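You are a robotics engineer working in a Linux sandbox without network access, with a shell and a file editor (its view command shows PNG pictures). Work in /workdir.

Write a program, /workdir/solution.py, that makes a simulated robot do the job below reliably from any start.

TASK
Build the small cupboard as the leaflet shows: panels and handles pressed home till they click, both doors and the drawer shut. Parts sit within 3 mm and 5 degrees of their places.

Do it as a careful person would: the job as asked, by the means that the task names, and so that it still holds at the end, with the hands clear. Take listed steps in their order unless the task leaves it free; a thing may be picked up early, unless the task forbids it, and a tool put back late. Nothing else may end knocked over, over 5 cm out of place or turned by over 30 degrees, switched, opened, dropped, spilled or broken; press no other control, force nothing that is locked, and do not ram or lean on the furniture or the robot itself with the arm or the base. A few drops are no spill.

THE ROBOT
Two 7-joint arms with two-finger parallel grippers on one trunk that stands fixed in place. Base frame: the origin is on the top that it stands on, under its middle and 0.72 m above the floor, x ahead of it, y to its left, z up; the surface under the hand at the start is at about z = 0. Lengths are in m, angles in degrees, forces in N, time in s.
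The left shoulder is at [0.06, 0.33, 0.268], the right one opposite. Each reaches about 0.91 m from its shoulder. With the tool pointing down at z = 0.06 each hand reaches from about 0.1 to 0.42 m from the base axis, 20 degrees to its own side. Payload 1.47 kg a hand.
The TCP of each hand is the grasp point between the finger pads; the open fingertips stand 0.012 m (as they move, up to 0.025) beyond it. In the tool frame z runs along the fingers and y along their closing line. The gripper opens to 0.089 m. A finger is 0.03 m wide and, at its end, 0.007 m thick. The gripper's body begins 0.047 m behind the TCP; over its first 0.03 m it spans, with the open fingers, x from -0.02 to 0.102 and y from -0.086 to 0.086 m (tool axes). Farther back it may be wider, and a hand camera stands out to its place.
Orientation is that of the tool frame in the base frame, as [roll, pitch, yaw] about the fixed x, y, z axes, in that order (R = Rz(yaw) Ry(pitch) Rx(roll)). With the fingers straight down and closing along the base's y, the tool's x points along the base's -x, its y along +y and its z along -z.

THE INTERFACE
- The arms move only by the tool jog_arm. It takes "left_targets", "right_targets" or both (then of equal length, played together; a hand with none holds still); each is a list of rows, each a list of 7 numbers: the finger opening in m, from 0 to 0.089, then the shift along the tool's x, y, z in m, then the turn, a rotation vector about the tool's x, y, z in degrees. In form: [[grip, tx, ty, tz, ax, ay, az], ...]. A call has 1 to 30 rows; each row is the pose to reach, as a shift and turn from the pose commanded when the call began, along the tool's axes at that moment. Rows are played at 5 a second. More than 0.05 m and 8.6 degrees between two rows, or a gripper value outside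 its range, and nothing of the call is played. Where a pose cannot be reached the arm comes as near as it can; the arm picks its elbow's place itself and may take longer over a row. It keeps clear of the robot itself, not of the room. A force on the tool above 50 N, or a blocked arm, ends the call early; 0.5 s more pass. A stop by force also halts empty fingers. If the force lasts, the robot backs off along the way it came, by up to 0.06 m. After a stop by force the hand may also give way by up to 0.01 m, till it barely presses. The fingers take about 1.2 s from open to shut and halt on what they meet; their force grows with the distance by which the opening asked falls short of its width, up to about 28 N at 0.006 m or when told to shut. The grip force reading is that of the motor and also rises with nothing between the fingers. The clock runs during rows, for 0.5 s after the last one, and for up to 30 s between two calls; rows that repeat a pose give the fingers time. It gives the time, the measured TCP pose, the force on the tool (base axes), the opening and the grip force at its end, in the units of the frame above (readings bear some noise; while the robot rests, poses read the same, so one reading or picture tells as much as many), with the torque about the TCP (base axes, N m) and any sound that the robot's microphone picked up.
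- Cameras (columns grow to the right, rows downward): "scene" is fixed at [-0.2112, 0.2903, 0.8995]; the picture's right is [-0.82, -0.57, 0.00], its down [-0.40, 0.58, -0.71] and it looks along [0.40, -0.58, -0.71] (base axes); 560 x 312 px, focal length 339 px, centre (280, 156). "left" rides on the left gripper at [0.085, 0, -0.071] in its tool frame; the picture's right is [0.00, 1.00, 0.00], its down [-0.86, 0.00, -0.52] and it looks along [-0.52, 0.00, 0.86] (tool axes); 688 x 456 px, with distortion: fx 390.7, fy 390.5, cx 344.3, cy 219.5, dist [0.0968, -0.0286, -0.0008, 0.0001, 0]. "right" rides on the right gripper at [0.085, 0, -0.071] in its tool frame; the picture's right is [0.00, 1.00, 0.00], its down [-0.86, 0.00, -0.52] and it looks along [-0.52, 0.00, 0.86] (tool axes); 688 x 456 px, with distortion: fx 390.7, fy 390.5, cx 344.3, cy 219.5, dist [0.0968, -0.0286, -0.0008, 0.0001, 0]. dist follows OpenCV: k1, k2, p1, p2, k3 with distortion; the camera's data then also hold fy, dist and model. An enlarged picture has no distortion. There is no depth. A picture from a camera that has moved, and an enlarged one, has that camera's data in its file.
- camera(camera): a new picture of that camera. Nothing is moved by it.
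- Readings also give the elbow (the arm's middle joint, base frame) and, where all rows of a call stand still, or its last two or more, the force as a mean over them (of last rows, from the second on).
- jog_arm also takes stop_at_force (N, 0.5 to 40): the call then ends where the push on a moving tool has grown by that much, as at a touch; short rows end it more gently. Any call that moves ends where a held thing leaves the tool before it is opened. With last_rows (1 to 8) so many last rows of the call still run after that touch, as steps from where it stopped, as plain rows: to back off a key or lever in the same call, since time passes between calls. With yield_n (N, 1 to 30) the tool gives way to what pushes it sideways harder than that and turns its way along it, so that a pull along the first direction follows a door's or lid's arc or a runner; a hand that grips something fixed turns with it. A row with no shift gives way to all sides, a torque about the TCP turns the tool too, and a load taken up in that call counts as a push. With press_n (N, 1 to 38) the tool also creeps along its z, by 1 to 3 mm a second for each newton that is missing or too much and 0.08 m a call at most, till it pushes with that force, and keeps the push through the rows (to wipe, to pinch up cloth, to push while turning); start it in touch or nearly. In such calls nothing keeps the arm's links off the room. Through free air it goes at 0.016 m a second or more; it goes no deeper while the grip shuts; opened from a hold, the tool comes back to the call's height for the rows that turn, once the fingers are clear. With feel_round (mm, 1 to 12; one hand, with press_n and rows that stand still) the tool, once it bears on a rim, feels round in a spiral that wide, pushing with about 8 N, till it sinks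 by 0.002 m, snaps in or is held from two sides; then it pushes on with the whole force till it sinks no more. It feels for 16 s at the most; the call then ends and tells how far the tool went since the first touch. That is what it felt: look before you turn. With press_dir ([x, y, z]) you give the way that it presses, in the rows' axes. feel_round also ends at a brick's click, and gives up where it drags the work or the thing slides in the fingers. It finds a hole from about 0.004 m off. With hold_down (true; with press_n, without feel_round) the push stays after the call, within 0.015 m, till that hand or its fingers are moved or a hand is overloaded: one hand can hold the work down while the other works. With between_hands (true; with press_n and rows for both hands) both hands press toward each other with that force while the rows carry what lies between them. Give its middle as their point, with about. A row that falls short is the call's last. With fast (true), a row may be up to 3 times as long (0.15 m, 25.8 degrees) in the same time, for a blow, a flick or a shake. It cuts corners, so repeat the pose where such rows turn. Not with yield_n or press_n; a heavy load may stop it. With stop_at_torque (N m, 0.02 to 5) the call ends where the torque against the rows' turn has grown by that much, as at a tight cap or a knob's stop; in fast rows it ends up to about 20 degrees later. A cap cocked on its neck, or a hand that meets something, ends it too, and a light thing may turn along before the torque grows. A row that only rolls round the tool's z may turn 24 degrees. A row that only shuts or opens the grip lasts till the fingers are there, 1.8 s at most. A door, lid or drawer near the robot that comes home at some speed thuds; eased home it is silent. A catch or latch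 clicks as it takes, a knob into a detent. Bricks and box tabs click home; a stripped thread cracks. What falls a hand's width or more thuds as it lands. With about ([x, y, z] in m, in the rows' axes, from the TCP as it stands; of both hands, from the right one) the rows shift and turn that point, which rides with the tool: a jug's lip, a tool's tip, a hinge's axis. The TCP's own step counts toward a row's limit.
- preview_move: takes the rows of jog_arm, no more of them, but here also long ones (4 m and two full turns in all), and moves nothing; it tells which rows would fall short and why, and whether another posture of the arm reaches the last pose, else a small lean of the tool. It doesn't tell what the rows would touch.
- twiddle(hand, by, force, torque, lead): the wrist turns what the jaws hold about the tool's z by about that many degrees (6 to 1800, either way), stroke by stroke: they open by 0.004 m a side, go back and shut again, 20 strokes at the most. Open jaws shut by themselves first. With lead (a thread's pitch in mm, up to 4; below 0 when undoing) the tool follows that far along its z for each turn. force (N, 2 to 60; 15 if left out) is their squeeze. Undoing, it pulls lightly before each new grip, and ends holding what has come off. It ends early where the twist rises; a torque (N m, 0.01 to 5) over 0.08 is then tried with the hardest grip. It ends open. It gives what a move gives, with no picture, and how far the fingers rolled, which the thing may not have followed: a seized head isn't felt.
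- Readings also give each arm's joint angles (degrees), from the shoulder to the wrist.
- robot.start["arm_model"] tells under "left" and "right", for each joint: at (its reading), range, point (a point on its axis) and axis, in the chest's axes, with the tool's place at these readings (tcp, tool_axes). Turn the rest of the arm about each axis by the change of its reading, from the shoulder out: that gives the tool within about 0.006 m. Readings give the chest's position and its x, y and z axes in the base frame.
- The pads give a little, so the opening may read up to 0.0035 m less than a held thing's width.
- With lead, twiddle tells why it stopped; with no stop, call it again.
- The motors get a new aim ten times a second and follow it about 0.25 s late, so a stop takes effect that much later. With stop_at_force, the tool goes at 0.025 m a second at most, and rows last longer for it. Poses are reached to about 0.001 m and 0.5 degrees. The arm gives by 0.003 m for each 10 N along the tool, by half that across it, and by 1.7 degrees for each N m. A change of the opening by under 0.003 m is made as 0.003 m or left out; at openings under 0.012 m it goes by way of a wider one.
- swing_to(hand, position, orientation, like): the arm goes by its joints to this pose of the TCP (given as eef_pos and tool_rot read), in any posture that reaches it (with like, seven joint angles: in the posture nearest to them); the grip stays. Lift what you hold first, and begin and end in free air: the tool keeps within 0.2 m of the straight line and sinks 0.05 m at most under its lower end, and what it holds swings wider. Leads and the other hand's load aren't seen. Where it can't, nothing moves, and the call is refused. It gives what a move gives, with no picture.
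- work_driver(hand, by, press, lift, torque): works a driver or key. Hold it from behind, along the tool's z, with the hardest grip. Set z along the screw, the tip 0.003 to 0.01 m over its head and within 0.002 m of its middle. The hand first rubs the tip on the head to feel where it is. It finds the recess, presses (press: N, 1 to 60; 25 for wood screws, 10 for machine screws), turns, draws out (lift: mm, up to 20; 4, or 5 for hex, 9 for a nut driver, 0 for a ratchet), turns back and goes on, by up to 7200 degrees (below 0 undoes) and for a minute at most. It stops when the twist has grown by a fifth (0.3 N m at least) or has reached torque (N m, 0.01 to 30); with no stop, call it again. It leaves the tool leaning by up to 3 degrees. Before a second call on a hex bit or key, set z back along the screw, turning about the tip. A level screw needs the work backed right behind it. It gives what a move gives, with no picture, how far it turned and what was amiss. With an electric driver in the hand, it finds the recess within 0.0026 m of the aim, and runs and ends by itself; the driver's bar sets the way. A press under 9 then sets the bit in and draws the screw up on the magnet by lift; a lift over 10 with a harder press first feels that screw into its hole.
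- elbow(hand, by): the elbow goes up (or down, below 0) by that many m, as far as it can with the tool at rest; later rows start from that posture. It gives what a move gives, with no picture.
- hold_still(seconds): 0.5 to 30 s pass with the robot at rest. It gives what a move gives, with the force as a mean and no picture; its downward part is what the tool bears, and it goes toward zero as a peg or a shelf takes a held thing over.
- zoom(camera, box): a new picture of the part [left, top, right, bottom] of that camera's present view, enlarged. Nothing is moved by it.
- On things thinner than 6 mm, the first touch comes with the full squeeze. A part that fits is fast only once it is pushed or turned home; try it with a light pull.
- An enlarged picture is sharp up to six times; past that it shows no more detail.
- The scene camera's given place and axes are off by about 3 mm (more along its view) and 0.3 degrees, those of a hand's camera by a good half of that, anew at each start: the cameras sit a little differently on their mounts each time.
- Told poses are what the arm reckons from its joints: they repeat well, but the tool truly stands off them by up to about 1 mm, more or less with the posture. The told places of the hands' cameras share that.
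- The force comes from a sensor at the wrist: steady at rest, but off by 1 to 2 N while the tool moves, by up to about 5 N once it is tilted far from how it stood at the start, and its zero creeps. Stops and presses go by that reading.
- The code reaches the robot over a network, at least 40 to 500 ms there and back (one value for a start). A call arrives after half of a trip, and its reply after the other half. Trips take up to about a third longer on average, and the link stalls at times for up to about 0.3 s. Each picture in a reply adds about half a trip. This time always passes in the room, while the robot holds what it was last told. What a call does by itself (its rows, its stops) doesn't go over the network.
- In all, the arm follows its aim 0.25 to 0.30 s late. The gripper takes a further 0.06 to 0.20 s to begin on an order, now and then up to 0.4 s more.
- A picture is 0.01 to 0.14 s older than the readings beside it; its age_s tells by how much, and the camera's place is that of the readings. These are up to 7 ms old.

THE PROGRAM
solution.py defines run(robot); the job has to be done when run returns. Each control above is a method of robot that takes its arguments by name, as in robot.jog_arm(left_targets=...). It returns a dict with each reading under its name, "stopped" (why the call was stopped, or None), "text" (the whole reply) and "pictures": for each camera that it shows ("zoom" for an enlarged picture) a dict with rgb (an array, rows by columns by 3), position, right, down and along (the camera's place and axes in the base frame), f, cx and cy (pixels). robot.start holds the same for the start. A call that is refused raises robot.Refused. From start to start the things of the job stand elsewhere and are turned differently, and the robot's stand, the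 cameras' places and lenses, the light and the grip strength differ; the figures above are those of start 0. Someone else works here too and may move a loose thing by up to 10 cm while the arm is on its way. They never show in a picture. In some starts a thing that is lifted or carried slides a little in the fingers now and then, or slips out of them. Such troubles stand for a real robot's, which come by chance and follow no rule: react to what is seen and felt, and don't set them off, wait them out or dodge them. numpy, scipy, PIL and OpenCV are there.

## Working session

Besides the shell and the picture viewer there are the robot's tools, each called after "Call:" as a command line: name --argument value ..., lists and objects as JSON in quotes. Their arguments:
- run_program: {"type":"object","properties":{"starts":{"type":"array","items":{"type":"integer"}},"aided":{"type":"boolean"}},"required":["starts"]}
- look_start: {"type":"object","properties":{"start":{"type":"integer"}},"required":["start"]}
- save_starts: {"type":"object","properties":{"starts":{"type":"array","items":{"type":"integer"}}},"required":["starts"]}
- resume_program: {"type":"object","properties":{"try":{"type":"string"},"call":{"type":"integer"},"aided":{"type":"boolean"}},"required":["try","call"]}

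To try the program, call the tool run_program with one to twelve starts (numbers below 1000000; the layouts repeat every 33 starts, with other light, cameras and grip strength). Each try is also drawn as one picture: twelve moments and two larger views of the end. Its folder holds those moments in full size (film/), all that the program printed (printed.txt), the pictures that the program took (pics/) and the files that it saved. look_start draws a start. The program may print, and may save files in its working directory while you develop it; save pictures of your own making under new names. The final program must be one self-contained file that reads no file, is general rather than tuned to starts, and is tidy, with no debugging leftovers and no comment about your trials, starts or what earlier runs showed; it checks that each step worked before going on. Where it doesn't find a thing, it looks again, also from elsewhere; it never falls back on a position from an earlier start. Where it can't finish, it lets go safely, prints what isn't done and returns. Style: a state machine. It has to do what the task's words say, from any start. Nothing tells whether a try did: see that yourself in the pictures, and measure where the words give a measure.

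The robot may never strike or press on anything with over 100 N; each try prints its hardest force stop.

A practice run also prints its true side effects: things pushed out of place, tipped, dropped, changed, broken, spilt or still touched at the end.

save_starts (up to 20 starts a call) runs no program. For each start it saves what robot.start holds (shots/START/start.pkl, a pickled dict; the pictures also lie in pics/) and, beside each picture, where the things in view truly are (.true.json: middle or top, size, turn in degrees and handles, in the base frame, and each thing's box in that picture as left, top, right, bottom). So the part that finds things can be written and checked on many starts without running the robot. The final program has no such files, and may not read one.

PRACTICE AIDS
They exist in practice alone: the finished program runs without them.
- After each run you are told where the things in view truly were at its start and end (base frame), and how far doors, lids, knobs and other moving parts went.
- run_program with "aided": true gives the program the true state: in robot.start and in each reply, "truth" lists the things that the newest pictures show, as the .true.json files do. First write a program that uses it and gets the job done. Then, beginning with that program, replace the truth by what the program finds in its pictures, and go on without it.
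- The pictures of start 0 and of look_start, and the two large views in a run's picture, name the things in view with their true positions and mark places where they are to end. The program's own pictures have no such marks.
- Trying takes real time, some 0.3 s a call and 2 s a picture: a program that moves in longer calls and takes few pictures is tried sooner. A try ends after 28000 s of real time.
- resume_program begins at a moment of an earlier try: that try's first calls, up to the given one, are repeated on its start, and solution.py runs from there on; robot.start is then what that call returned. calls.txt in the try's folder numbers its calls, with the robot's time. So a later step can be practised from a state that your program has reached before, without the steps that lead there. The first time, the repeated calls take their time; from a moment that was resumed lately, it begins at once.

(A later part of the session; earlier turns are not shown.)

```bash
cd /workdir && cat src/04_parts.py src/05_vision.py
```

```text
# ---------------------------------------------------------------- the parts

@dataclass
class Grasp:
    """Where the tool stands on a part, and the part's width between the fingers."""
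    tool: np.ndarray
    width: float
    opening: float
    cost: float


def grasps(point, down, closing, width, bite, tilts=(0,), cost=0.0, room=24):
    """Grasps at a point of a part (mm). The fingers come along `down`, tilted about their closing
    line and `room` wider than the part, and their tips pass the point by `bite`."""
    upright = frame(np.array(point) * MM, np.array([np.cross(closing, down), closing, down]).T)
    width *= MM
    result = []
    for flip, tilt in product((0, 180), tilts):
        slope = np.tan(np.radians(tilt))
        aside = np.clip(bite * (1 / slope - slope) / 2, -8, 8) if tilt else 0
        corner = shift(15.5 * MM * np.sign(tilt), 0, -fingertips(width))
        tool = upright @ turn("z", flip) @ shift(-aside * MM, 0, bite * MM) @ turn("y", tilt) @ corner
        result.append(Grasp(tool, width, min(width + room * MM, WIDE), cost + abs(tilt) / 25))
    return result


class Kind:
    """A kind of thing: its shape, its grasps, and the turns that leave it the same."""

    def __init__(self, name, shape, holds=(), twins=()):
        self.name, self.shape, self.twins = name, shape, [np.eye(4), *twins]
        self.grasps = [g for g in holds if clearance(moved(hand_solids(g.opening), g.tool), shape.solids) > 0]

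    def rests(self):
        """The ways in which it can lie steadily on the table."""
        solids = self.shape.solids
        centre = np.average(solids[:, :3], 0, np.prod(solids[:, 12:15] + solids[:, 15:], 1))
        points, result = self.shape.extent, []
        for *normal, offset in ConvexHull(points).equations:
            rest = shift(z=-offset) @ frame(rotation=Rotation.align_vectors([-UP], [normal])[0].as_matrix())
            placed, middle = apply(rest, points), apply(rest, centre)
            sides = ConvexHull(placed[placed[:, 2] < 0.7 * MM, :2], qhull_options="QJ").equations
            steady = -np.max(sides @ [*middle[:2], 1]) > 0.15 * middle[2]
            if steady and all(rest[2, :3] @ (other @ twin)[2, :3] < 0.985 for other in result for twin in self.twins):
                result.append(rest)
        return result


X, Y, Z = np.eye(3)
BOTH = (-1, 1)
LEANS = (0, -25, 25, -45, 45)
HALF_TURN = [turn("z", 180)]


def slots(back, side):
    return ([hole(s * back, 52, 22, 8.3, 2.85) for s in BOTH]
            + [hole(s * 82, t * side, 22, 2.85, 8.3) for s in BOTH for t in BOTH])


def panel(name, half, height, tabs):
    shape = Shape(box(half, 5, (0, height)), box(15, 2.5, (height - 1, height + 8)),
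                  *[box((s * tabs - 8, s * tabs + 8), 2.5, (-8, 1)) for s in BOTH])
    holds = grasps((0, 0, height), -Z, Y, 10, 34, LEANS[:3])
    holds += [g for s in BOTH for g in grasps((0, 0, height + 17), s * Y, X, 30, 3.7, cost=3)]
    return Kind(name, shape, holds, HALF_TURN)


def door(name, s):
    """A door whose hinge is towards s times x."""
    shape = Shape(box((-42 * s, 37 * s), 5, (0, 93.4)), box((-42 * s, -35.7 * s), 5, (92, 99.4)),
                  box((1.2 * s, 37 * s), 5, (92, 99.4)), box((32 * s, 42 * s), 5, (0, 99.4), bevel=4.9),
                  rod((37 * s, 0, -7.5), (37 * s, 0, 1), 3), rod((37 * s, 0, 98), (37 * s, 0, 107), 3),
                  box(32, (-5.3, -4), (10, 78), "pink", 0.2), pitch=3)
    holds = grasps((0, 0, 99.4), -Z, Y, 10, 36, LEANS[:3])
    holds += [g for t in BOTH for g in grasps((0, 0, 75), t * Y, X, 84, 3.7, (0, -45, 45), cost=3)]
    return Kind(name, shape, holds)


def yellow(*arguments):
    return box(*arguments, "yellow", 0.5)


PLINTH = Kind("plinth", Shape(box(90, 60, (0, 22)), box(16, (-47.5, -43.5), (21, 27)), *slots(56, 28),
                              *[hole(s * 80, -53, 22, 3.3, 3.3) for s in BOTH]))
SHELF = Kind("shelf", Shape(box(90, 60, (0, 22)), box(6, (-33, 40), (21, 30)), *slots(36, 17)),
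             grasps((0, 0, 26), -Z, X, 12, 3, LEANS[:3]))
TOP = Kind("top", Shape(box(90, 60, (0, 14)), box(50, 11, (13, 24)), yellow(86, (-60.7, -59), (4, 10)),
                        *[rod((s * 40, 0, 20), (s * 40, 0, 32), 3.8) for s in BOTH]),
           grasps((0, 0, 19), -Z, Y, 22, 4, LEANS[:3]))
PLAIN_BOARD = Kind("board", Shape(box(90, 60, (0, 20))), (), HALF_TURN)
TALL_BACK = panel("tall back", 87, 100, 56)
TALL_SIDE = panel("tall side", 45.5, 100, 28)
LOW_BACK = panel("low back", 87, 55, 36)
LOW_SIDE = panel("low side", 45.5, 55, 17)
LEFT_DOOR, RIGHT_DOOR = door("left door", -1), door("right door", 1)
CLIP = Kind("door handle",
            Shape(yellow(18, 8.1, (13, 18)), *[yellow(18, (5.4 * s, 8.1 * s), (0, 14)) for s in BOTH],
                  yellow(15, (-23, -19), (0, 5.3)), *[yellow((11 * s, 15 * s), (-22, -7), (0, 5.3)) for s in BOTH],
                  pitch=2),
            grasps((0, 0, 12), -Z, Y, 16.2, 5, LEANS)
            + [g for down in (-Z, Z, -Y, Y) for g in grasps((0, 0, 9), down, X, 36, 6, LEANS, cost=1)]
            + [g for s in BOTH for g in grasps((-10 * s, 0, 13), s * X, Y, 16.2, 6, LEANS, cost=1)])
HANDLE = Kind("carrying handle",
              Shape(rod((-33, 0, 34.2), (33, 0, 34.2), 6, "yellow"),
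                    *[rod((40 * s, 0, 0), (40 * s, 0, 10.5), 9, "yellow") for s in BOTH],
                    *[rod((40 * s, 0, 10), (40 * s, 0, 28), 5.9, "yellow") for s in BOTH],
                    *[rod((41 * s, 0, 25), (31 * s, 0, 35), 5.6, "yellow") for s in BOTH], pitch=2),
              grasps((0, 0, 34.2), -Z, Y, 12, 9, LEANS[:3])
              + [g for s in BOTH for _, down, closing in [turn("x", 7.2 * s)[:3, :3].T]
                 for g in grasps((0, 0, 34.2), s * down, closing, 12, 4.8, LEANS[:3], room=16)],
              HALF_TURN)
DRAWER = Kind("drawer",
              Shape(box(87, (0, 8), (0, 54.3)), box(76, (7, 104.5), (0, 12), bevel=2), box(76, (7, 10.6), (0, 52)),
                    box(75, (102, 104.5), (0, 52)), *[box((73.5 * s, 76 * s), (7, 103.5), (0, 52)) for s in BOTH],
                    yellow(25.5, (-19.5, -14), (25, 30.5)),
                    *[yellow((20 * s, 25.5 * s), (-18, 1), (25, 30.5)) for s in BOTH]),
              grasps((0, 5.3, 43), -Z, Y, 10.6, 10.5, LEANS[:3], room=16)
              + [g for down in (-Z, Z, Y) for g in grasps((0, -12, 28), down, X, 51, 6, (0, -45, 45), cost=3)])
LEAFLET = Kind("leaflet", Shape(box(210, (0, 3), (0, 282), "paper"), pitch=12))
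LEAFLET_REST = turn("x", -20)

POCKETS = [(TALL_BACK, 0, 110), (TALL_SIDE, -62, 55), (TALL_SIDE, 62, 55), (LEFT_DOOR, -62, 0),
           (RIGHT_DOOR, 62, 0), (LOW_BACK, 0, -55), (LOW_SIDE, -62, -110), (LOW_SIDE, 62, -110)]
POCKETS = [(kind, mm(x, y, 16)) for kind, x, y in POCKETS]
RACKED = [kind for kind, _ in POCKETS]
INSERT = Kind("insert", Shape(box(122.8, 128.6, (0, 8), "grey"), *[
    piece.moved(shift(*pocket[:2, 3])) for kind, pocket in POCKETS for half in [kind.shape.bounds[1, 0] / MM]
    for piece in (box(half + 6.5, 12, (7, 26.4), "grey"), hole(0, 0, 26.4, half + 1.3, 6.4, "grey"))], pitch=8))


def joined(members, pitch=4.0):
    """One shape of several (kind, frame) pairs."""
    return Shape(*[piece.moved(T) for kind, T in members for piece in kind.shape.pieces], pitch=pitch)


FULL_RACK = Kind("rack", joined([(INSERT, np.eye(4))] + POCKETS, pitch=6))


# ---------------------------------------------------------------- pictures and edge fitting

class View:
    """An enlarged picture with its camera. `blind` marks where the robot itself is in the way."""

    def __init__(self, picture, lens, fingers, others):
        self.rgb = np.asarray(picture["rgb"])
        self.told = frame(picture["position"], np.array([picture[k] for k in ("right", "down", "along")]).T)
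        self.focal = picture["f"]
        self.centre = np.array([picture["cx"], picture["cy"]]) - 0.5
        self.size = np.array(self.rgb.shape[1::-1])
        self.lens = lens
        if lens.balance is None:
            black = self.rgb[self.cover(fingers[:4], -1.5 * MM)]
            black = black[black.sum(1) <= np.median(black.sum(1))].mean(0) + 1
            lens.balance = black.mean() / black
        r, g, b = cv2.split(cv2.GaussianBlur((self.rgb * lens.balance).astype(np.float32), (0, 0), 0.8))
        self.features = cv2.merge([0.3 * np.log((r + g + b) / 3 + 8), (g - r) / (g + r + 8), (b - g) / (b + g + 8)])
        plain = cv2.medianBlur(np.uint8(np.hypot(self.features[..., 1], self.features[..., 2]) < 0.09), 5)
        plain = cv2.dilate(plain, np.ones((9, 9))) > 0
        self.blind = (self.cover(fingers, 2 * MM) & plain) | self.cover(others, 10 * MM)

    @property
    def pose(self):
        return self.told @ twist(self.lens.mount)

    def project(self, points, pose=None):
        local = apply(inverse(self.pose if pose is None else pose), points)
        return self.centre + self.focal * local[..., :2] / np.maximum(local[..., 2:], 1e-3)

    def on_plane(self, pixels, height):
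        """Where the rays through these pixels meet a level plane."""
        pose = self.pose
        rays = np.insert((np.asarray(pixels, float) - self.centre) / self.focal, 2, 1, axis=-1) @ pose[:3, :3].T
        return pose[:3, 3] + rays * (height - pose[2, 3]) / np.minimum(rays[..., 2:], -1e-3)

    def shows(self, points, margin=4):
        """Which points lie within the picture and clear of the robot."""
        pixels = self.project(points)
        inside = np.all((pixels >= margin) & (pixels <= self.size - 1 - margin), axis=-1)
        x, y = np.moveaxis(np.clip(pixels, 0, self.size - 1).astype(int), -1, 0)
        return inside & ~self.blind[y, x]

    def sample(self, image, pixels):
        x, y = np.moveaxis(np.asarray(pixels, np.float32), -1, 0)
        return cv2.remap(image, x, y, cv2.INTER_LINEAR, borderMode=cv2.BORDER_REPLICATE)

    def cover(self, solids, grow=0.0):
        """The pixels that these solids cover."""
        mask = np.zeros(self.rgb.shape[:2], np.uint8)
        pose, signs = self.pose, corners_of(np.array([[-1] * 3, [1] * 3]))
        for solid in solids:
            corners = solid[:3] + signs * (solid[12:15] + solid[15] + grow) @ solid[3:12].reshape(3, 3)
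            if np.all((corners - pose[:3, 3]) @ pose[:3, 2] > 5 * MM):
                cv2.fillConvexPoly(mask, cv2.convexHull(np.int32(self.project(corners, pose))), 1)
        return mask > 0

    def grain(self, point):
        """The size of a pixel at the distance of a point."""
        return np.linalg.norm(point - self.told[:3, 3]) / self.focal


def likeness(colour, features):
    """From -1 for pixels that are clearly not of a colour to 1 for those that clearly are."""
    _, green, blue = np.moveaxis(features, -1, 0)
    if colour == "yellow":
        margin = np.minimum(np.minimum(1.6 * green - blue - 0.09, -0.19 - blue), 0.01 - green)
    elif colour == "pink":
        margin = np.minimum(-0.08 - green, blue)
    elif colour == "grey":
        margin = 0.07 - np.hypot(1.5 * green + 0.02, blue + 0.02)
    elif colour == "paper":
        return -likeness("wood", features)
    elif colour == "wood":
        margin = np.minimum(np.minimum(-0.015 - green, -0.06 - blue), blue + 0.28)
    else:
        margin = green - 0.025
    return np.clip(margin / 0.025, -1, 1)


def hidden(points, eye, solids, shrink=0.7 * MM):
    """Which points lie in or behind the boxes of these (shape, pose) pairs."""
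    result = np.zeros(len(points), bool)
    for shape, pose in solids:
        start = apply(inverse(pose), points)[:, None]
        way = apply(inverse(pose), eye).reshape(-1, 1, 3) - start
        way = np.where(np.abs(way) < 1e-9, 1e-9, way)
        a, b = (shape.boxes[:, 0] + shrink - start) / way, (shape.boxes[:, 1] - shrink - start) / way
        near, far = np.minimum(a, b).max(2), np.maximum(a, b).min(2)
        result |= np.any((near < far) & (far > 0) & (near < 1), axis=1)
    return result


def outline(shape, pose, eye, others=()):
    """The edge points that show from `eye`: their indices, places and outward directions."""
    local_eye = apply(inverse(pose), eye)
    sight = unit(local_eye - shape.point)
    outward = unit(np.cross(shape.tangent, sight))
    facing_a, facing_b = np.sum(shape.face_a * sight, 1), np.sum(shape.face_b * sight, 1)
    is_box = shape.form == "box"
    outward[is_box & (np.sum(outward * (shape.face_a + shape.face_b), 1) < 0)] *= -1
    shows = np.where(is_box, facing_a * facing_b < 0, (shape.form == "rod") | (facing_a > 0.2))
    shows &= np.abs(np.sum(shape.tangent * sight, 1)) < 0.97
    place = shape.point + outward * shape.radius[:, None]
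    beside = place + outward * 1.2 * MM
    own = [(shape, np.eye(4))]
    shows &= ~hidden(place, local_eye, own)
    shows &= (shape.form == "hole") | ~hidden(beside + sight, beside - sight, own, shrink=0)
    shows &= ~hidden(apply(pose, beside), eye, others)
    index = np.flatnonzero(shows)
    return index, place[index], outward[index]


def find_edges(view, shape, pose, reach, others):
    """Searches across the expected outline, `reach` to either side, for the true one.

    Gives the outline's points, the pixels found for them, the outline's normals in the picture
    (scaled to metres) and the number of points that were looked for.
    """
    eye = view.pose[:3, 3]
    index, place, outward = outline(shape, pose, eye, others)
    world = apply(pose, place)
    keep = view.shows(world)
    index, place, outward, world = index[keep], place[keep], outward[keep], world[keep]
    if len(index) < 3:
        return place[:0], np.zeros((0, 2)), np.zeros((0, 2)), 0
    pixels = view.project(world)
    along = unit(view.project(apply(pose, place + shape.tangent[index] * 0.1 * MM)) - pixels)
    across = view.project(apply(pose, place + outward * 0.1 * MM)) - pixels
    across = unit(across - along * np.sum(across * along, 1, keepdims=True))
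    scale = ((world - eye) @ view.pose[:3, 2]) / view.focal
    half = int(np.ceil(reach / np.median(scale))) + 5
    steps = np.arange(-half, half + 1.0)
    line = pixels[:, None] + across[:, None] * steps[:, None]
    profile = np.mean([view.sample(view.features, line + along[:, None] * t) for t in (-3, -1.5, 0, 1.5, 3)], 0)
    strength = np.linalg.norm(profile[:, 2:] - profile[:, :-2], axis=2)
    ours = np.zeros(profile.shape[:2], bool)
    for colour in set(shape.colour[index]):
        ours |= (shape.colour[index] == colour)[:, None] & (likeness(colour, profile) > -1)
    ours = np.roll(ours, 3, 1)[:, 1:-1]
    score = strength * np.where(ours, 1, 0.15) * np.exp(-0.5 * (steps[1:-1] * scale[:, None] / reach) ** 2)
    score[:, 1:-1] *= (strength[:, 1:-1] >= strength[:, 2:]) & (strength[:, 1:-1] >= strength[:, :-2])
    best = 3 + np.argmax(score[:, 3:-3], 1)
    rows = np.arange(len(best))
    before, peak, after = (strength[rows, best + k] for k in (-1, 0, 1))
    offset = steps[best + 1] + 0.5 * (before - after) / np.minimum(before - 2 * peak + after, -1e-6)
    good = score[rows, best] > 0.02
    found = pixels + across * offset[:, None]
    return place[good], found[good], (across * scale[:, None])[good], len(index)


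ON_TABLE = (1, 1, 0, 0, 0, 1)
FREE = (1, 1, 1, 1, 1, 1)


def fit(shape, pose, views, others=(), freedom=ON_TABLE, axes=None, reaches=(4, 2, 1, 0.6), calibrate=False):
    """Moves a shape until its outline lies on the edges in the pictures.

    `freedom` tells how far it may plausibly shift along and turn about `axes` (level ones through its
    middle, if none are given), 1 standing for 20 mm or 10 degrees. With `calibrate` the camera's mount
    is fitted as well. Gives the pose and the share of the outline that was found.
    """
    axes = frame(apply(pose, shape.middle)) if axes is None else axes
    spread = np.array(freedom) * np.repeat([20 * MM, np.radians(10)], 3)
    loose = np.flatnonzero(spread)
    mount = views[0].lens.mount
    mount_spread = np.repeat([1.5 * MM, np.radians(0.2)], 3)
    x = np.r_[np.zeros(len(loose)), mount / mount_spread if calibrate else []]

    def placed(x):
        v = np.zeros(6)
        v[loose] = x[:len(loose)] * spread[loose]
        return axes @ twist(v) @ inverse(axes) @ pose

    def misses(x):
        T = placed(x)
        cameras = [v.told @ twist(x[-6:] * mount_spread) if calibrate else v.pose for v in views]
        return np.concatenate([np.sum((v.project(apply(T, place), camera) - found) * normal, 1)
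                               for v, camera, (place, found, normal, _) in zip(views, cameras, edges)])

    def costs(x):
        m = misses(x) / tolerance
        return np.r_[np.sign(m) * np.sqrt(np.log1p(m * m)), 3 * x * min(1, 0.3 * MM / tolerance)]

    for reach in reaches:
        edges = [find_edges(v, shape, placed(x), reach * MM, others) for v in views]
        if sum(len(e[0]) for e in edges) < 8:
            return pose, 0.0
        tolerance = max(0.4 * reach, 0.25) * MM
        x = least_squares(costs, x, method="lm", max_nfev=25 * len(x), xtol=1e-5, ftol=1e-5).x
        if calibrate:
            mount[:] = x[-6:] * mount_spread
    return placed(x), np.sum(np.abs(misses(x)) < reaches[-1] * MM) / sum(e[3] for e in edges)


def refit(shape, pose, views, others, freedom, changes, axes=None):
    """The best of several fits, begun from the pose changed about `axes` in one way after the other."""
    axes = frame(apply(pose, shape.middle)) if axes is None else axes
    best = (pose, 0.0)
    for change in changes:
        start = axes @ change @ inverse(axes) @ pose
        best = max(best, fit(shape, start, views, others, freedom, axes), key=lambda pair: pair[1])
        if best[1] > 0.85:
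            break
    return best


def agreement(shape, pose, views, others=()):
    """How well the pictures show the shape's colours and dark holes where they should be, from -1 to 1."""
    seen = {}
    for view in views:
        eye, world = view.pose[:3, 3], apply(pose, shape.skin)
        keep = view.shows(world) & ~hidden(world + unit(eye - world) * 0.3 * MM, eye, [(shape, pose), *others], 0)
        if keep.any():
            pixels = view.project(world[keep])[None]
            features = view.sample(view.features, pixels)[0]
            around = view.sample(cv2.medianBlur(view.rgb[..., 1], 2 * int(9 * MM / view.grain(world[0])) + 3), pixels)[0]
            darker = np.clip(8 * (0.75 - view.sample(view.rgb[..., 1], pixels)[0] / (around + 1.0)), -1, 1)
            for colour in set(shape.skin_colour[keep]):
                values = darker if colour == "dark" else likeness(colour, features)
                seen.setdefault(colour, []).extend(values[shape.skin_colour[keep] == colour])
    shares = [(np.mean(values), min(len(values), 12)) for values in seen.values()]
    unmarked = len(seen) == 1 < len(set(shape.skin_colour))
    return np.average([s for s, _ in shares], weights=[n for _, n in shares]) * (1 - 0.4 * unmarked) if seen else 0.0


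def ground(low, high, cell):
    """A grid of points on the table."""
    x, y = np.meshgrid(*[np.arange(a, b + cell / 2, cell) for a, b in zip(low, high)])
    return np.dstack([x, y, 0 * x])


def evidence(views, colour, points, known=()):
    """How far the pictures speak for a colour at a grid of points, leaving out what the known solids cover."""
    total = weight = np.zeros(points.shape[:2], np.float32)
    for view in views:
        usable = np.pad(~(view.blind | view.cover(known, 2 * MM))[1:-1, 1:-1], 1).astype(np.float32)
        pixels = view.project(points)
        counts = view.sample(usable, pixels)
        total, weight = total + counts * view.sample(likeness(colour, view.features), pixels), weight + counts
    return total / np.maximum(weight, 1)


def search(shape, rest, views, region, known=(), count=3):
    """The places within a convex region of the table where the colours in the pictures best match the
    shape as seen from above, each with its score."""
    solids = moved(shape.solids, rest)
    extent = apply(rest, shape.extent)
    middle, height = (extent.min(0) + extent.max(0)) / 2 * [1, 1, 0], extent[:, 2].max()
    radius = np.linalg.norm((extent - middle)[:, :2], axis=1).max()
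    cell = np.clip(radius / 20, 2.5 * MM, 8 * MM)
    half = np.ones(2) * (int(radius / cell) + 5) * cell
    patch, table = ground(-half, half, cell), ground(region.min(0) - radius, region.max(0) + radius, cell)
    top, colours = np.zeros(patch.shape[:2]), np.full(patch.shape[:2], "", object)
    names = np.array([p.colour for p in shape.pieces if p.form != "hole"], object)
    for z in np.linspace(0, height, 25)[1:] - 0.5 * MM:
        apart = distances((patch + middle + z * UP).reshape(-1, 3), solids).reshape(*top.shape, -1)
        inside = apart.min(2) < max(0.5 * MM, height / 100)
        top[inside], colours[inside] = np.ceil(z / height * 6) * height / 6, names[apart.argmin(2)][inside]
    seen = cache(lambda colour, z: evidence(views, colour, table + z * UP, known))
    layers, main = [], names[0]
    for colour in set(colours[top > 0]):
        share = (colours == colour) / (np.sum(colours == colour) + 30)
        layers += [(seen(colour, z), share * (top == z)) for z in set(top[colours == colour])]
    away = cv2.distanceTransform(np.uint8(top == 0), cv2.DIST_L2, 3)
    ring = (away > 1) & (away < 4)
    layers.append((-np.minimum(seen(main, 0.0), seen(main, np.median(top[top > 0]))), ring / ring.sum()))
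    weight = sum(kernel.sum() for _, kernel in layers)
    yaws = np.arange(0, 360, 10 if radius < 0.06 else 5)
    scores = np.zeros((len(yaws), *table.shape[:2]), np.float32)
    for (k, yaw), (image, kernel) in product(enumerate(yaws), layers):
        spin = cv2.getRotationMatrix2D((len(patch) // 2,) * 2, -float(yaw), 1)
        scores[k] += cv2.filter2D(image, -1, cv2.warpAffine(np.float32(kernel / weight), spin, kernel.shape),
                                  borderType=cv2.BORDER_CONSTANT)
    scores[:, np.max(np.insert(table[..., :2], 2, 1, axis=2) @ ConvexHull(region).equations.T, 2) > 0] = -1
    result = []
    for _ in range(count):
        k, i, j = np.unravel_index(np.argmax(scores), scores.shape)
        result.append((scores[k, i, j], flat(*table[i, j, :2], yaws[k]) @ frame(-middle) @ rest))
        near = np.linalg.norm(table - table[i, j], axis=2) < 0.6 * radius
        scores[np.abs(wrap(yaws - yaws[k]))[:, None, None] * near < 45 * near] = -1
    return result
```

```bash
cd /workdir && cat src/06_world.py src/07_sight.py
```

```text
# ---------------------------------------------------------------- the room, and moving about in it

MAST = solids_of(rod((0, 0, -50), (0, 0, 20), 45),
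                 *[rod((-20 * k, 0, 100 * k), (-20 * k - 35, 0, 100 * k + 175), 28) for k in range(7)])
TABLE = solids_of(box(2000, 2000, (-500, 0)))


@dataclass(eq=False)
class Thing:
    """Something on the table. `pocket` is its frame in the insert while it stands there."""
    kind: Kind
    pose: np.ndarray
    pocket: np.ndarray = None
    lost: bool = False
    seen_by: Arm = None

    @property
    def solids(self):
        return moved(self.kind.shape.solids, self.pose)

    @property
    def corners(self):
        return apply(self.pose, self.kind.shape.corners)

    @property
    def middle(self):
        return apply(self.pose, self.kind.shape.middle)


@dataclass
class Load:
    """A thing in the hand; `seat` is its frame in the tool's, `origin` where it was taken from."""
    thing: Thing
    grasp: Grasp
    seat: np.ndarray
    origin: np.ndarray


def looking(target, distance, azimuth, tilt=31.15):
    """The tool's pose for a camera that looks at the target from the given side."""
    camera = frame(target) @ turn("z", azimuth) @ turn("y", tilt) @ shift(z=distance)
    return camera @ turn("x", 180) @ turn("z", 90) @ inverse(CAMERA)


def around(arm, azimuth, distance):
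    """A point on the table, by its bearing and distance from an arm's base."""
    return apply(flat(*arm.shoulder[:2], azimuth), (distance, 0, 0))


class World:
    """The arms and the things around them. Plans and makes moves that touch nothing."""

    def __init__(self, robot):
        self.arms = self.left, self.right = Arm(robot, "left"), Arm(robot, "right")
        self.things = []
        self.fixed = np.vstack([TABLE, MAST])
        self.floor = 0.27
        self.parked = {}
        for arm, azimuth in zip(self.arms, (85, -85)):
            self.parked[arm] = arm.postures(looking(around(arm, azimuth, 0.22), 0.6, azimuth))[0]

    def other(self, arm):
        return self.left if arm is self.right else self.right

    def standing(self, without=()):
        held = [arm.load.thing for arm in self.arms if arm.load]
        return [thing for thing in self.things if not thing.lost and thing not in (*without, *held)]

    def body(self, arm, joints):
        return np.vstack([arm.trunk(joints), arm.links(joints), moved(arm.hand(), arm.frames(joints)[7])])

    def obstacles(self, arm, without=(), planning=False):
        """All that an arm has to avoid. For planning, the other arm counts as parked."""
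        other = self.other(arm)
        body = self.body(other, self.parked[other] if planning else other.joints)
        return np.vstack([self.fixed, body, *[thing.solids for thing in self.standing(without)]])

    def view(self, arm, points=None):
        other = self.other(arm)
        fingers = np.vstack([moved(finger_solids(each.width), each.pose) for each in (arm, other)])
        bodies = [MAST, arm.trunk(arm.joints)[:2], other.trunk(other.joints), other.links(other.joints),
                  moved(PALM, other.pose)]
        return View(arm.picture(points), arm.lens, fingers, np.vstack(bodies))

    def follow(self, arm, poses, hand, obstacles, like=None):
        """Joint angles that take the arm through these poses in one posture with its links clear, or None."""
        for joints in arm.postures(poses[0], like)[:4]:
            chain = [joints]
            for pose in poses[1:]:
                chain += [q for q in arm.postures(pose, chain[-1])[:1] if np.abs(q - chain[-1]).max() < 50]
            if len(chain) == len(poses) and all(
                    clearance(arm.links(q), obstacles) > 0.012 and clearance(moved(hand, pose), arm.trunk(q)) > 0.008
                    for q, pose in zip(chain, poses)):
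                return chain
        return None

    def _sweep(self, arm, stops, obstacles):
        """Whether the arm can swing through these joint angles, with its hand above all low things."""
        hand = arm.hand()
        for a, b in zip(stops, stops[1:]):
            for joints in np.linspace(a, b, int(np.abs(b - a)[:6].max() / 4 + abs(b - a)[6] / 15) + 2):
                solids = moved(hand, arm.frames(joints)[7])
                if (lowest(solids) < self.floor - 0.015 or clearance(solids, obstacles) < 0.015
                        or clearance(arm.links(joints), obstacles) < 0.012
                        or clearance(solids, arm.trunk(joints)) < 0.006):
                    return False
        return True

    def _swing(self, arm, stops, end):
        for a, b in zip(stops, stops[1:]):
            for joints in np.linspace(a, b, int(np.abs(b - a)[[0, 2, 4]].max() / 70) + 2)[1:]:
                arm.swing(end if np.allclose(joints, stops[-1]) else arm.frames(joints)[7], joints)

    def travel(self, arm, goal, like=None, alone=True):
        """Takes the hand to the goal: straight if that is near and free, else up, over and down."""
        if alone:
            self.park(self.other(arm))
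        obstacles, hand = self.obstacles(arm), arm.hand()
        distance, angle = gap(arm.aim, goal)
        if distance < 0.16 and angle < 35 and (like is None or np.abs(like - arm.joints).max() < 45):
            way = line(arm.aim, goal)
            if clearance(moved(hand, way), obstacles) > 0.004 and self.follow(arm, way, hand, obstacles, arm.joints):
                return arm.slide(goal)

        def raised(pose, extra):
            return shift(z=max(0, self.floor - lowest(moved(hand, pose))) + extra) @ pose

        for up, down in sorted(product((0, 0.05, 0.12, 0.2), repeat=2), key=sum):
            start, end = raised(arm.aim, up), raised(goal, down)
            leaving = arm.postures(start, arm.joints)[:1] if gap(start, arm.aim)[0] > MM else [arm.joints]
            coming = self.follow(arm, [goal, end], hand, obstacles, like)
            if not (len(leaving) and coming) or clearance(moved(hand, line(goal, end)), obstacles) < 0.002:
                continue
            for lift in (0, 12, 28):
                middle = [(leaving[0] + coming[1]) / 2 - lift * np.eye(7)[1]] if lift else []
                if self._sweep(arm, [leaving[0], *middle, coming[1]], obstacles):
                    if gap(start, arm.aim)[0] > MM:
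                        arm.slide(start)
                    self._swing(arm, [arm.joints, *middle, coming[1]], end)
                    return arm.slide(goal) if gap(end, goal)[0] > 0 else None
        raise Trouble(f"the {arm.side} arm finds no free way")

    def park(self, arm):
        """Puts an arm aside, if need be after the other one."""
        if np.abs(arm.joints - self.parked[arm]).max() > 20:
            for mover in (arm, self.other(arm), arm):
                with suppress(Trouble):
                    self.travel(mover, mover.frames(self.parked[mover])[7], self.parked[mover], alone=False)
                    if mover is arm:
                        return
            raise Trouble(f"the {arm.side} arm cannot get out of the way")


# ---------------------------------------------------------------- finding things

BOARDS = (PLINTH, SHELF, TOP)
ROUGH = (6, 3, 2)
CELL = 10 * MM


def square(centre, half):
    return centre[:2] + half * np.array(list(product(BOTH, BOTH)))


class Sight(World):
    """Finds the things with the hand cameras and keeps track of them."""

    def __init__(self, robot):
        super().__init__(robot)
        self.table = self.bare = self.insert = self.cupboard = None

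    def overview(self, height=0.6, offset=0):
        """Pictures of the whole table within reach, from above."""
        views = []
        for arm, azimuth in ((self.left, 15), (self.left, -40), (self.right, 45), (self.right, -5), (self.right, -55)):
            with suppress(Trouble):
                arm.grip(0)
                self.travel(arm, looking(around(arm, azimuth + offset, 0.4), height, azimuth + offset, -3))
                views.append(self.view(arm))
        if not views:
            raise Trouble("the table cannot be looked over")
        return views

    def map_room(self, views):
        """Finds the table's outline, its bare wood and the leaflet."""
        grid = ground((-0.3, -1.1), (1.1, 0.9), CELL / 2)
        wood = cv2.morphologyEx(np.uint8(evidence(views, "wood", grid) > 0.5), cv2.MORPH_OPEN, np.ones((7, 7)))
        hull = ConvexHull(grid[wood > 0][:, :2])
        self.table = hull.points[hull.vertices]
        inland = np.max(np.insert(grid[..., :2], 2, 1, axis=2) @ hull.equations.T, 2) < -0.04
        self.bare = grid[::2, ::2], wood[::2, ::2]
        white = np.uint8((evidence(views, "grey", grid) > 0) & inland)
        found = [(0.3, None)]
        for contour in cv2.findContours(white, cv2.RETR_EXTERNAL, cv2.CHAIN_APPROX_SIMPLE)[0]:
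            ring = np.array([grid[i, j] for j, i in cv2.approxPolyDP(cv2.convexHull(contour), 3, True)[:, 0]])
            for a, b in zip(ring, np.roll(ring, -1, 0)):
                if np.linalg.norm(b - a) > 0.3 and np.cross(b - a, a)[2] > 0:
                    guess = flat(*(a + b)[:2] / 2, np.degrees(np.arctan2(*(b - a)[1::-1]))) @ LEAFLET_REST
                    found.append(fit(LEAFLET.shape, guess, views, reaches=(24, 12, 6, 4))[::-1])
        leaflet = max(found, key=lambda pair: pair[0])[1]
        wall = self.table[:, 0].max() / MM + 30
        self.fixed = np.vstack([TABLE, MAST, solids_of(box((wall, wall + 500), 2000, (0, 2000)))])
        if leaflet is not None:
            self.things.append(Thing(LEAFLET, leaflet))
            back = leaflet @ shift(z=0.282) @ turn("x", 40)
            self.fixed = np.vstack([self.fixed, moved(solids_of(box(210, (0, 3), (-282, 0))), back)])
            self.floor = 0.15

    def candidates(self, kinds, views, region, without=(), count=3, rests=None, reaches=(4, 2, 1, 0.6)):
        """The likeliest things of these kinds in a region of the table, the best first, each with its merit."""
        standing = self.standing(without)
        known = np.vstack([MAST] + [thing.solids for thing in standing])
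        others = [(thing.kind.shape, thing.pose) for thing in standing]
        doubt = 0.03 if all(view.lens.calibrated for view in views) else 0.2
        found = []
        for kind in kinds:
            guesses = [guess for rest in rests or kind.rests()
                       for guess in search(kind.shape, rest, views, region, known, count)]
            for score, guess in sorted(guesses, key=lambda pair: -pair[0])[:2 * count]:
                if score > 0.3:
                    pose, share = fit(kind.shape, guess, views, others, (1, 1, doubt, 0, 0, 1), reaches=reaches)
                    merit = (score + share + agreement(kind.shape, pose, views, others)) / 3
                    found.append((merit, Thing(kind, shift(z=(guess - pose)[2, 3]) @ pose)))
        return sorted(found, key=lambda pair: -pair[0])

    def count(self, kind):
        return sum(thing.kind is kind for thing in self.things)

    def survey(self, attempt):
        """Looks the table over, and tells the names of the parts that are still missing."""
        views = self.overview(0.6 - 0.04 * attempt, 12 * attempt * (-1) ** attempt)
        if not self.count(LEAFLET):
            self.map_room(views)
        upright = [np.eye(4)]
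        if self.insert is None:
            for merit, rack in self.candidates([FULL_RACK], views, self.table, (), 2, upright, ROUGH)[:1]:
                if merit > 0.5:
                    self.insert = Thing(INSERT, rack.pose)
                    self.things += [self.insert] + [Thing(kind, rack.pose @ pocket, pocket) for kind, pocket in POCKETS]
        for kind, number in ((DRAWER, 1), (HANDLE, 1), (CLIP, 2)):
            if self.count(kind) < number:
                rests = None if attempt or kind is HANDLE else upright
                for merit, thing in self.candidates([kind], views, self.table, (), 4 * number, rests, ROUGH):
                    if merit > 0.48 and self.count(kind) < number and self.vacant(thing):
                        self.things.append(thing)
        boards = []
        for merit, board in self.candidates([PLAIN_BOARD], views, self.table, (), 10, upright, ROUGH):
            if merit > 0.45 and self.vacant(board):
                self.things.append(board)
                boards.append(board)
        for board in boards:
            kinds = [kind for kind in BOARDS if not self.count(kind)]
            with suppress(Trouble):
                if kinds:
                    self.recognise(board, kinds, upright)
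        self.things = [thing for thing in self.things if thing.kind is not PLAIN_BOARD]
        self.cupboard = next((thing for thing in self.things if thing.kind is PLINTH), None)
        grid, bare = self.bare
        for thing in self.things:
            if thing.kind.grasps and thing.pocket is None:
                bare[distances(grid.reshape(-1, 3), thing.solids).min(1).reshape(bare.shape) < 0.03] = 1
        wanted = [*RACKED, *BOARDS, DRAWER, HANDLE, CLIP, CLIP]
        return sorted({kind.name for kind in wanted if self.count(kind) < wanted.count(kind)})

    def vacant(self, thing):
        return all(clearance(thing.solids, other.solids) > -3 * MM for other in self.standing([thing]))

    def vantages(self, thing, arms=None, distance=None):
        """Arms and poses for a close look at a thing from its four sides, the easiest first."""
        corners = thing.corners
        target = np.r_[thing.middle[:2], max(corners[:, 2].max() - 0.03, 0.01)]
        distance = distance or np.clip(0.14 + 0.8 * np.ptp(corners[:, :2], axis=0).max(), 0.2, 0.31)
        found = []
        for arm, side in product(arms or self.arms, (20, 110, 200, 290)):
            obstacles, hand = self.obstacles(arm, planning=True), arm.hand() if arm.load else hand_solids(WIDE)
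            for tilt, lower in ((31.15, 0), (12, 0), (45, 0.02)):
                pose = looking(target, distance + lower, yaw_of(thing.pose) + side, tilt)
                chain = clearance(moved(hand, pose), obstacles) > 0.02 and self.follow(arm, [pose], hand, obstacles)
                if chain:
                    effort = np.abs(chain[0] - arm.joints).max() / 200 + strain(chain[0]) + (tilt != 31.15)
                    found.append((effort + (side % 180 < 90), arm, pose, chain[0]))
                    break
        return [entry[1:] for entry in sorted(found, key=lambda entry: entry[0])]

    def go_looking(self, arm, pose, joints):
        if not arm.load:
            arm.grip(WIDE)
        self.travel(arm, pose, joints)

    def look(self, arm, pose, joints, points=None):
        self.go_looking(arm, pose, joints)
        return self.view(arm, points)

    def recognise(self, thing, kinds, rests=None):
        """Looks at a thing from one side after the other, until it is plain what it is and how it lies."""
        views, region = [], square(thing.middle, 0.03)
        for arm, pose, joints in self.vantages(thing)[:3]:
            views.append(self.look(arm, pose, joints, apply(frame(thing.middle), 1.3 * (thing.corners - thing.middle))))
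            found = self.candidates(kinds, views, region, [thing], 2, rests, (5, 2.5, 1.2))
            if not found or found[0][0] < 0.5:
                break
            merit, best = found[0]
            rivals = [m for m, t in found[1:] if t.kind is not best.kind or not same(t.kind, t.pose, best.pose)]
            if merit > max(0.68, 0.05 + max(rivals, default=0)):
                thing.kind, thing.pose, thing.lost = best.kind, best.pose, False
                return
        raise Trouble(f"the {kinds[0].name} is not recognised")

    def calibrate(self, arm):
        """Finds how the camera sits on its mount, from pictures of one thing from all sides."""
        if not arm.lens.calibrated:
            options = [(self.vantages(thing, [arm]), thing) for thing in self.standing() if
                       thing is self.cupboard or thing.kind in BOARDS]
            vantages, thing = max(options, key=lambda option: (min(len(option[0]), 3), option[1] is self.cupboard))
            vantages.sort(key=lambda vantage: vantage[2][6])
            views = [self.look(*vantage, thing.corners) for vantage in vantages]
            if len(views) > 1:
                pose, share = fit(thing.kind.shape, thing.pose, views, self.blockers(thing),
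                                  reaches=(8, 5, 3, 2, 1, 0.6), calibrate=True)
                if share < 0.6:
                    arm.lens.mount[:] = 0
                    self.find(thing)
                    raise Trouble(f"the {thing.kind.name} is not where it was")
                thing.pose, thing.seen_by = pose, arm
            arm.lens.calibrated = True

    def blockers(self, *without):
        """The things that may hide others, with what the hands hold."""
        return ([(thing.kind.shape, thing.pose) for thing in self.standing(without)]
                + [(arm.load.thing.kind.shape, arm.pose @ arm.load.seat) for arm in self.arms
                   if arm.load and arm.load.thing not in without])

    def observe(self, thing, arm):
        """Fits a thing to a new picture from where the hand is, and tells whether it was there."""
        margin = 0.003 if thing.seen_by else 0.015
        view = self.view(arm, thing.corners + margin * unit(thing.corners - thing.middle))
        others = self.blockers(thing)
        if thing.pocket is None:
            shifts = [mm(x, y) for x, y in product((0, -6, 6), repeat=2)]
            pose, share = refit(thing.kind.shape, thing.pose, [view], others, ON_TABLE, shifts)
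        else:
            upright = min((self.insert.pose @ thing.pocket @ twin for twin in (np.eye(4), *HALF_TURN)),
                          key=lambda pose: gap(pose, thing.pose)[1])
            leans = [turn("x", lean) for lean in (0, -3.5, 3.5, -7, 7)]
            pose, share = refit(thing.kind.shape, upright, [view], others, (0.2, 0.1, 0, 0.5, 0, 0.15), leans, upright)
        seen = share > 0.5 and agreement(thing.kind.shape, pose, [view], others) > 0.35
        if seen:
            self.note(thing, pose, arm)
        return seen

    def note(self, thing, pose, arm=None):
        """Takes a new pose for a thing, and for what stands in its pockets."""
        for other in self.things:
            if thing is self.insert and other.pocket is not None:
                other.pose = pose @ inverse(thing.pose) @ other.pose
        thing.pose, thing.seen_by, thing.lost = pose, arm, False

    def inspect(self, thing, arm):
        """Measures where a thing stands with this arm's camera."""
        for vantage in self.vantages(thing, [arm])[:2]:
            self.go_looking(*vantage)
            if self.observe(thing, arm):
                return
        self.find(thing)
        raise Trouble(f"the {thing.kind.name} was not where it had been")

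    def find(self, thing):
        """Searches for a thing that is not where it was: close by first, then over the whole table."""
        last = thing.pose
        near = last[:3, 3] * [1, 1, 0]
        thing.lost, thing.pocket, thing.seen_by = True, None, None
        for attempt in range(4):
            if attempt < 2:
                spot = Thing(PLAIN_BOARD, flat(*near[:2], 45 * attempt))
                views = [self.look(*vantage) for vantage in self.vantages(spot, distance=0.45)[:2]]
            else:
                views = self.overview(0.68 - 0.04 * attempt, 12 * (attempt - 2))
            region = square(near, 0.25) if attempt < 2 else self.table
            for merit, found in self.candidates([thing.kind], views, region, (), 3, None, ROUGH)[:3]:
                if merit > 0.45:
                    thing.pose, thing.lost = found.pose, False
                    with suppress(Trouble):
                        return self.recognise(thing, [thing.kind])
                    thing.pose, thing.lost = last, True
        raise Trouble(f"the {thing.kind.name} is not to be found")


def same(kind, a, b):
    """Whether two poses put a part in about the same place."""
    return any(distance < 0.01 and angle < 20 for distance, angle in (gap(a @ twin, b) for twin in kind.twins))
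```

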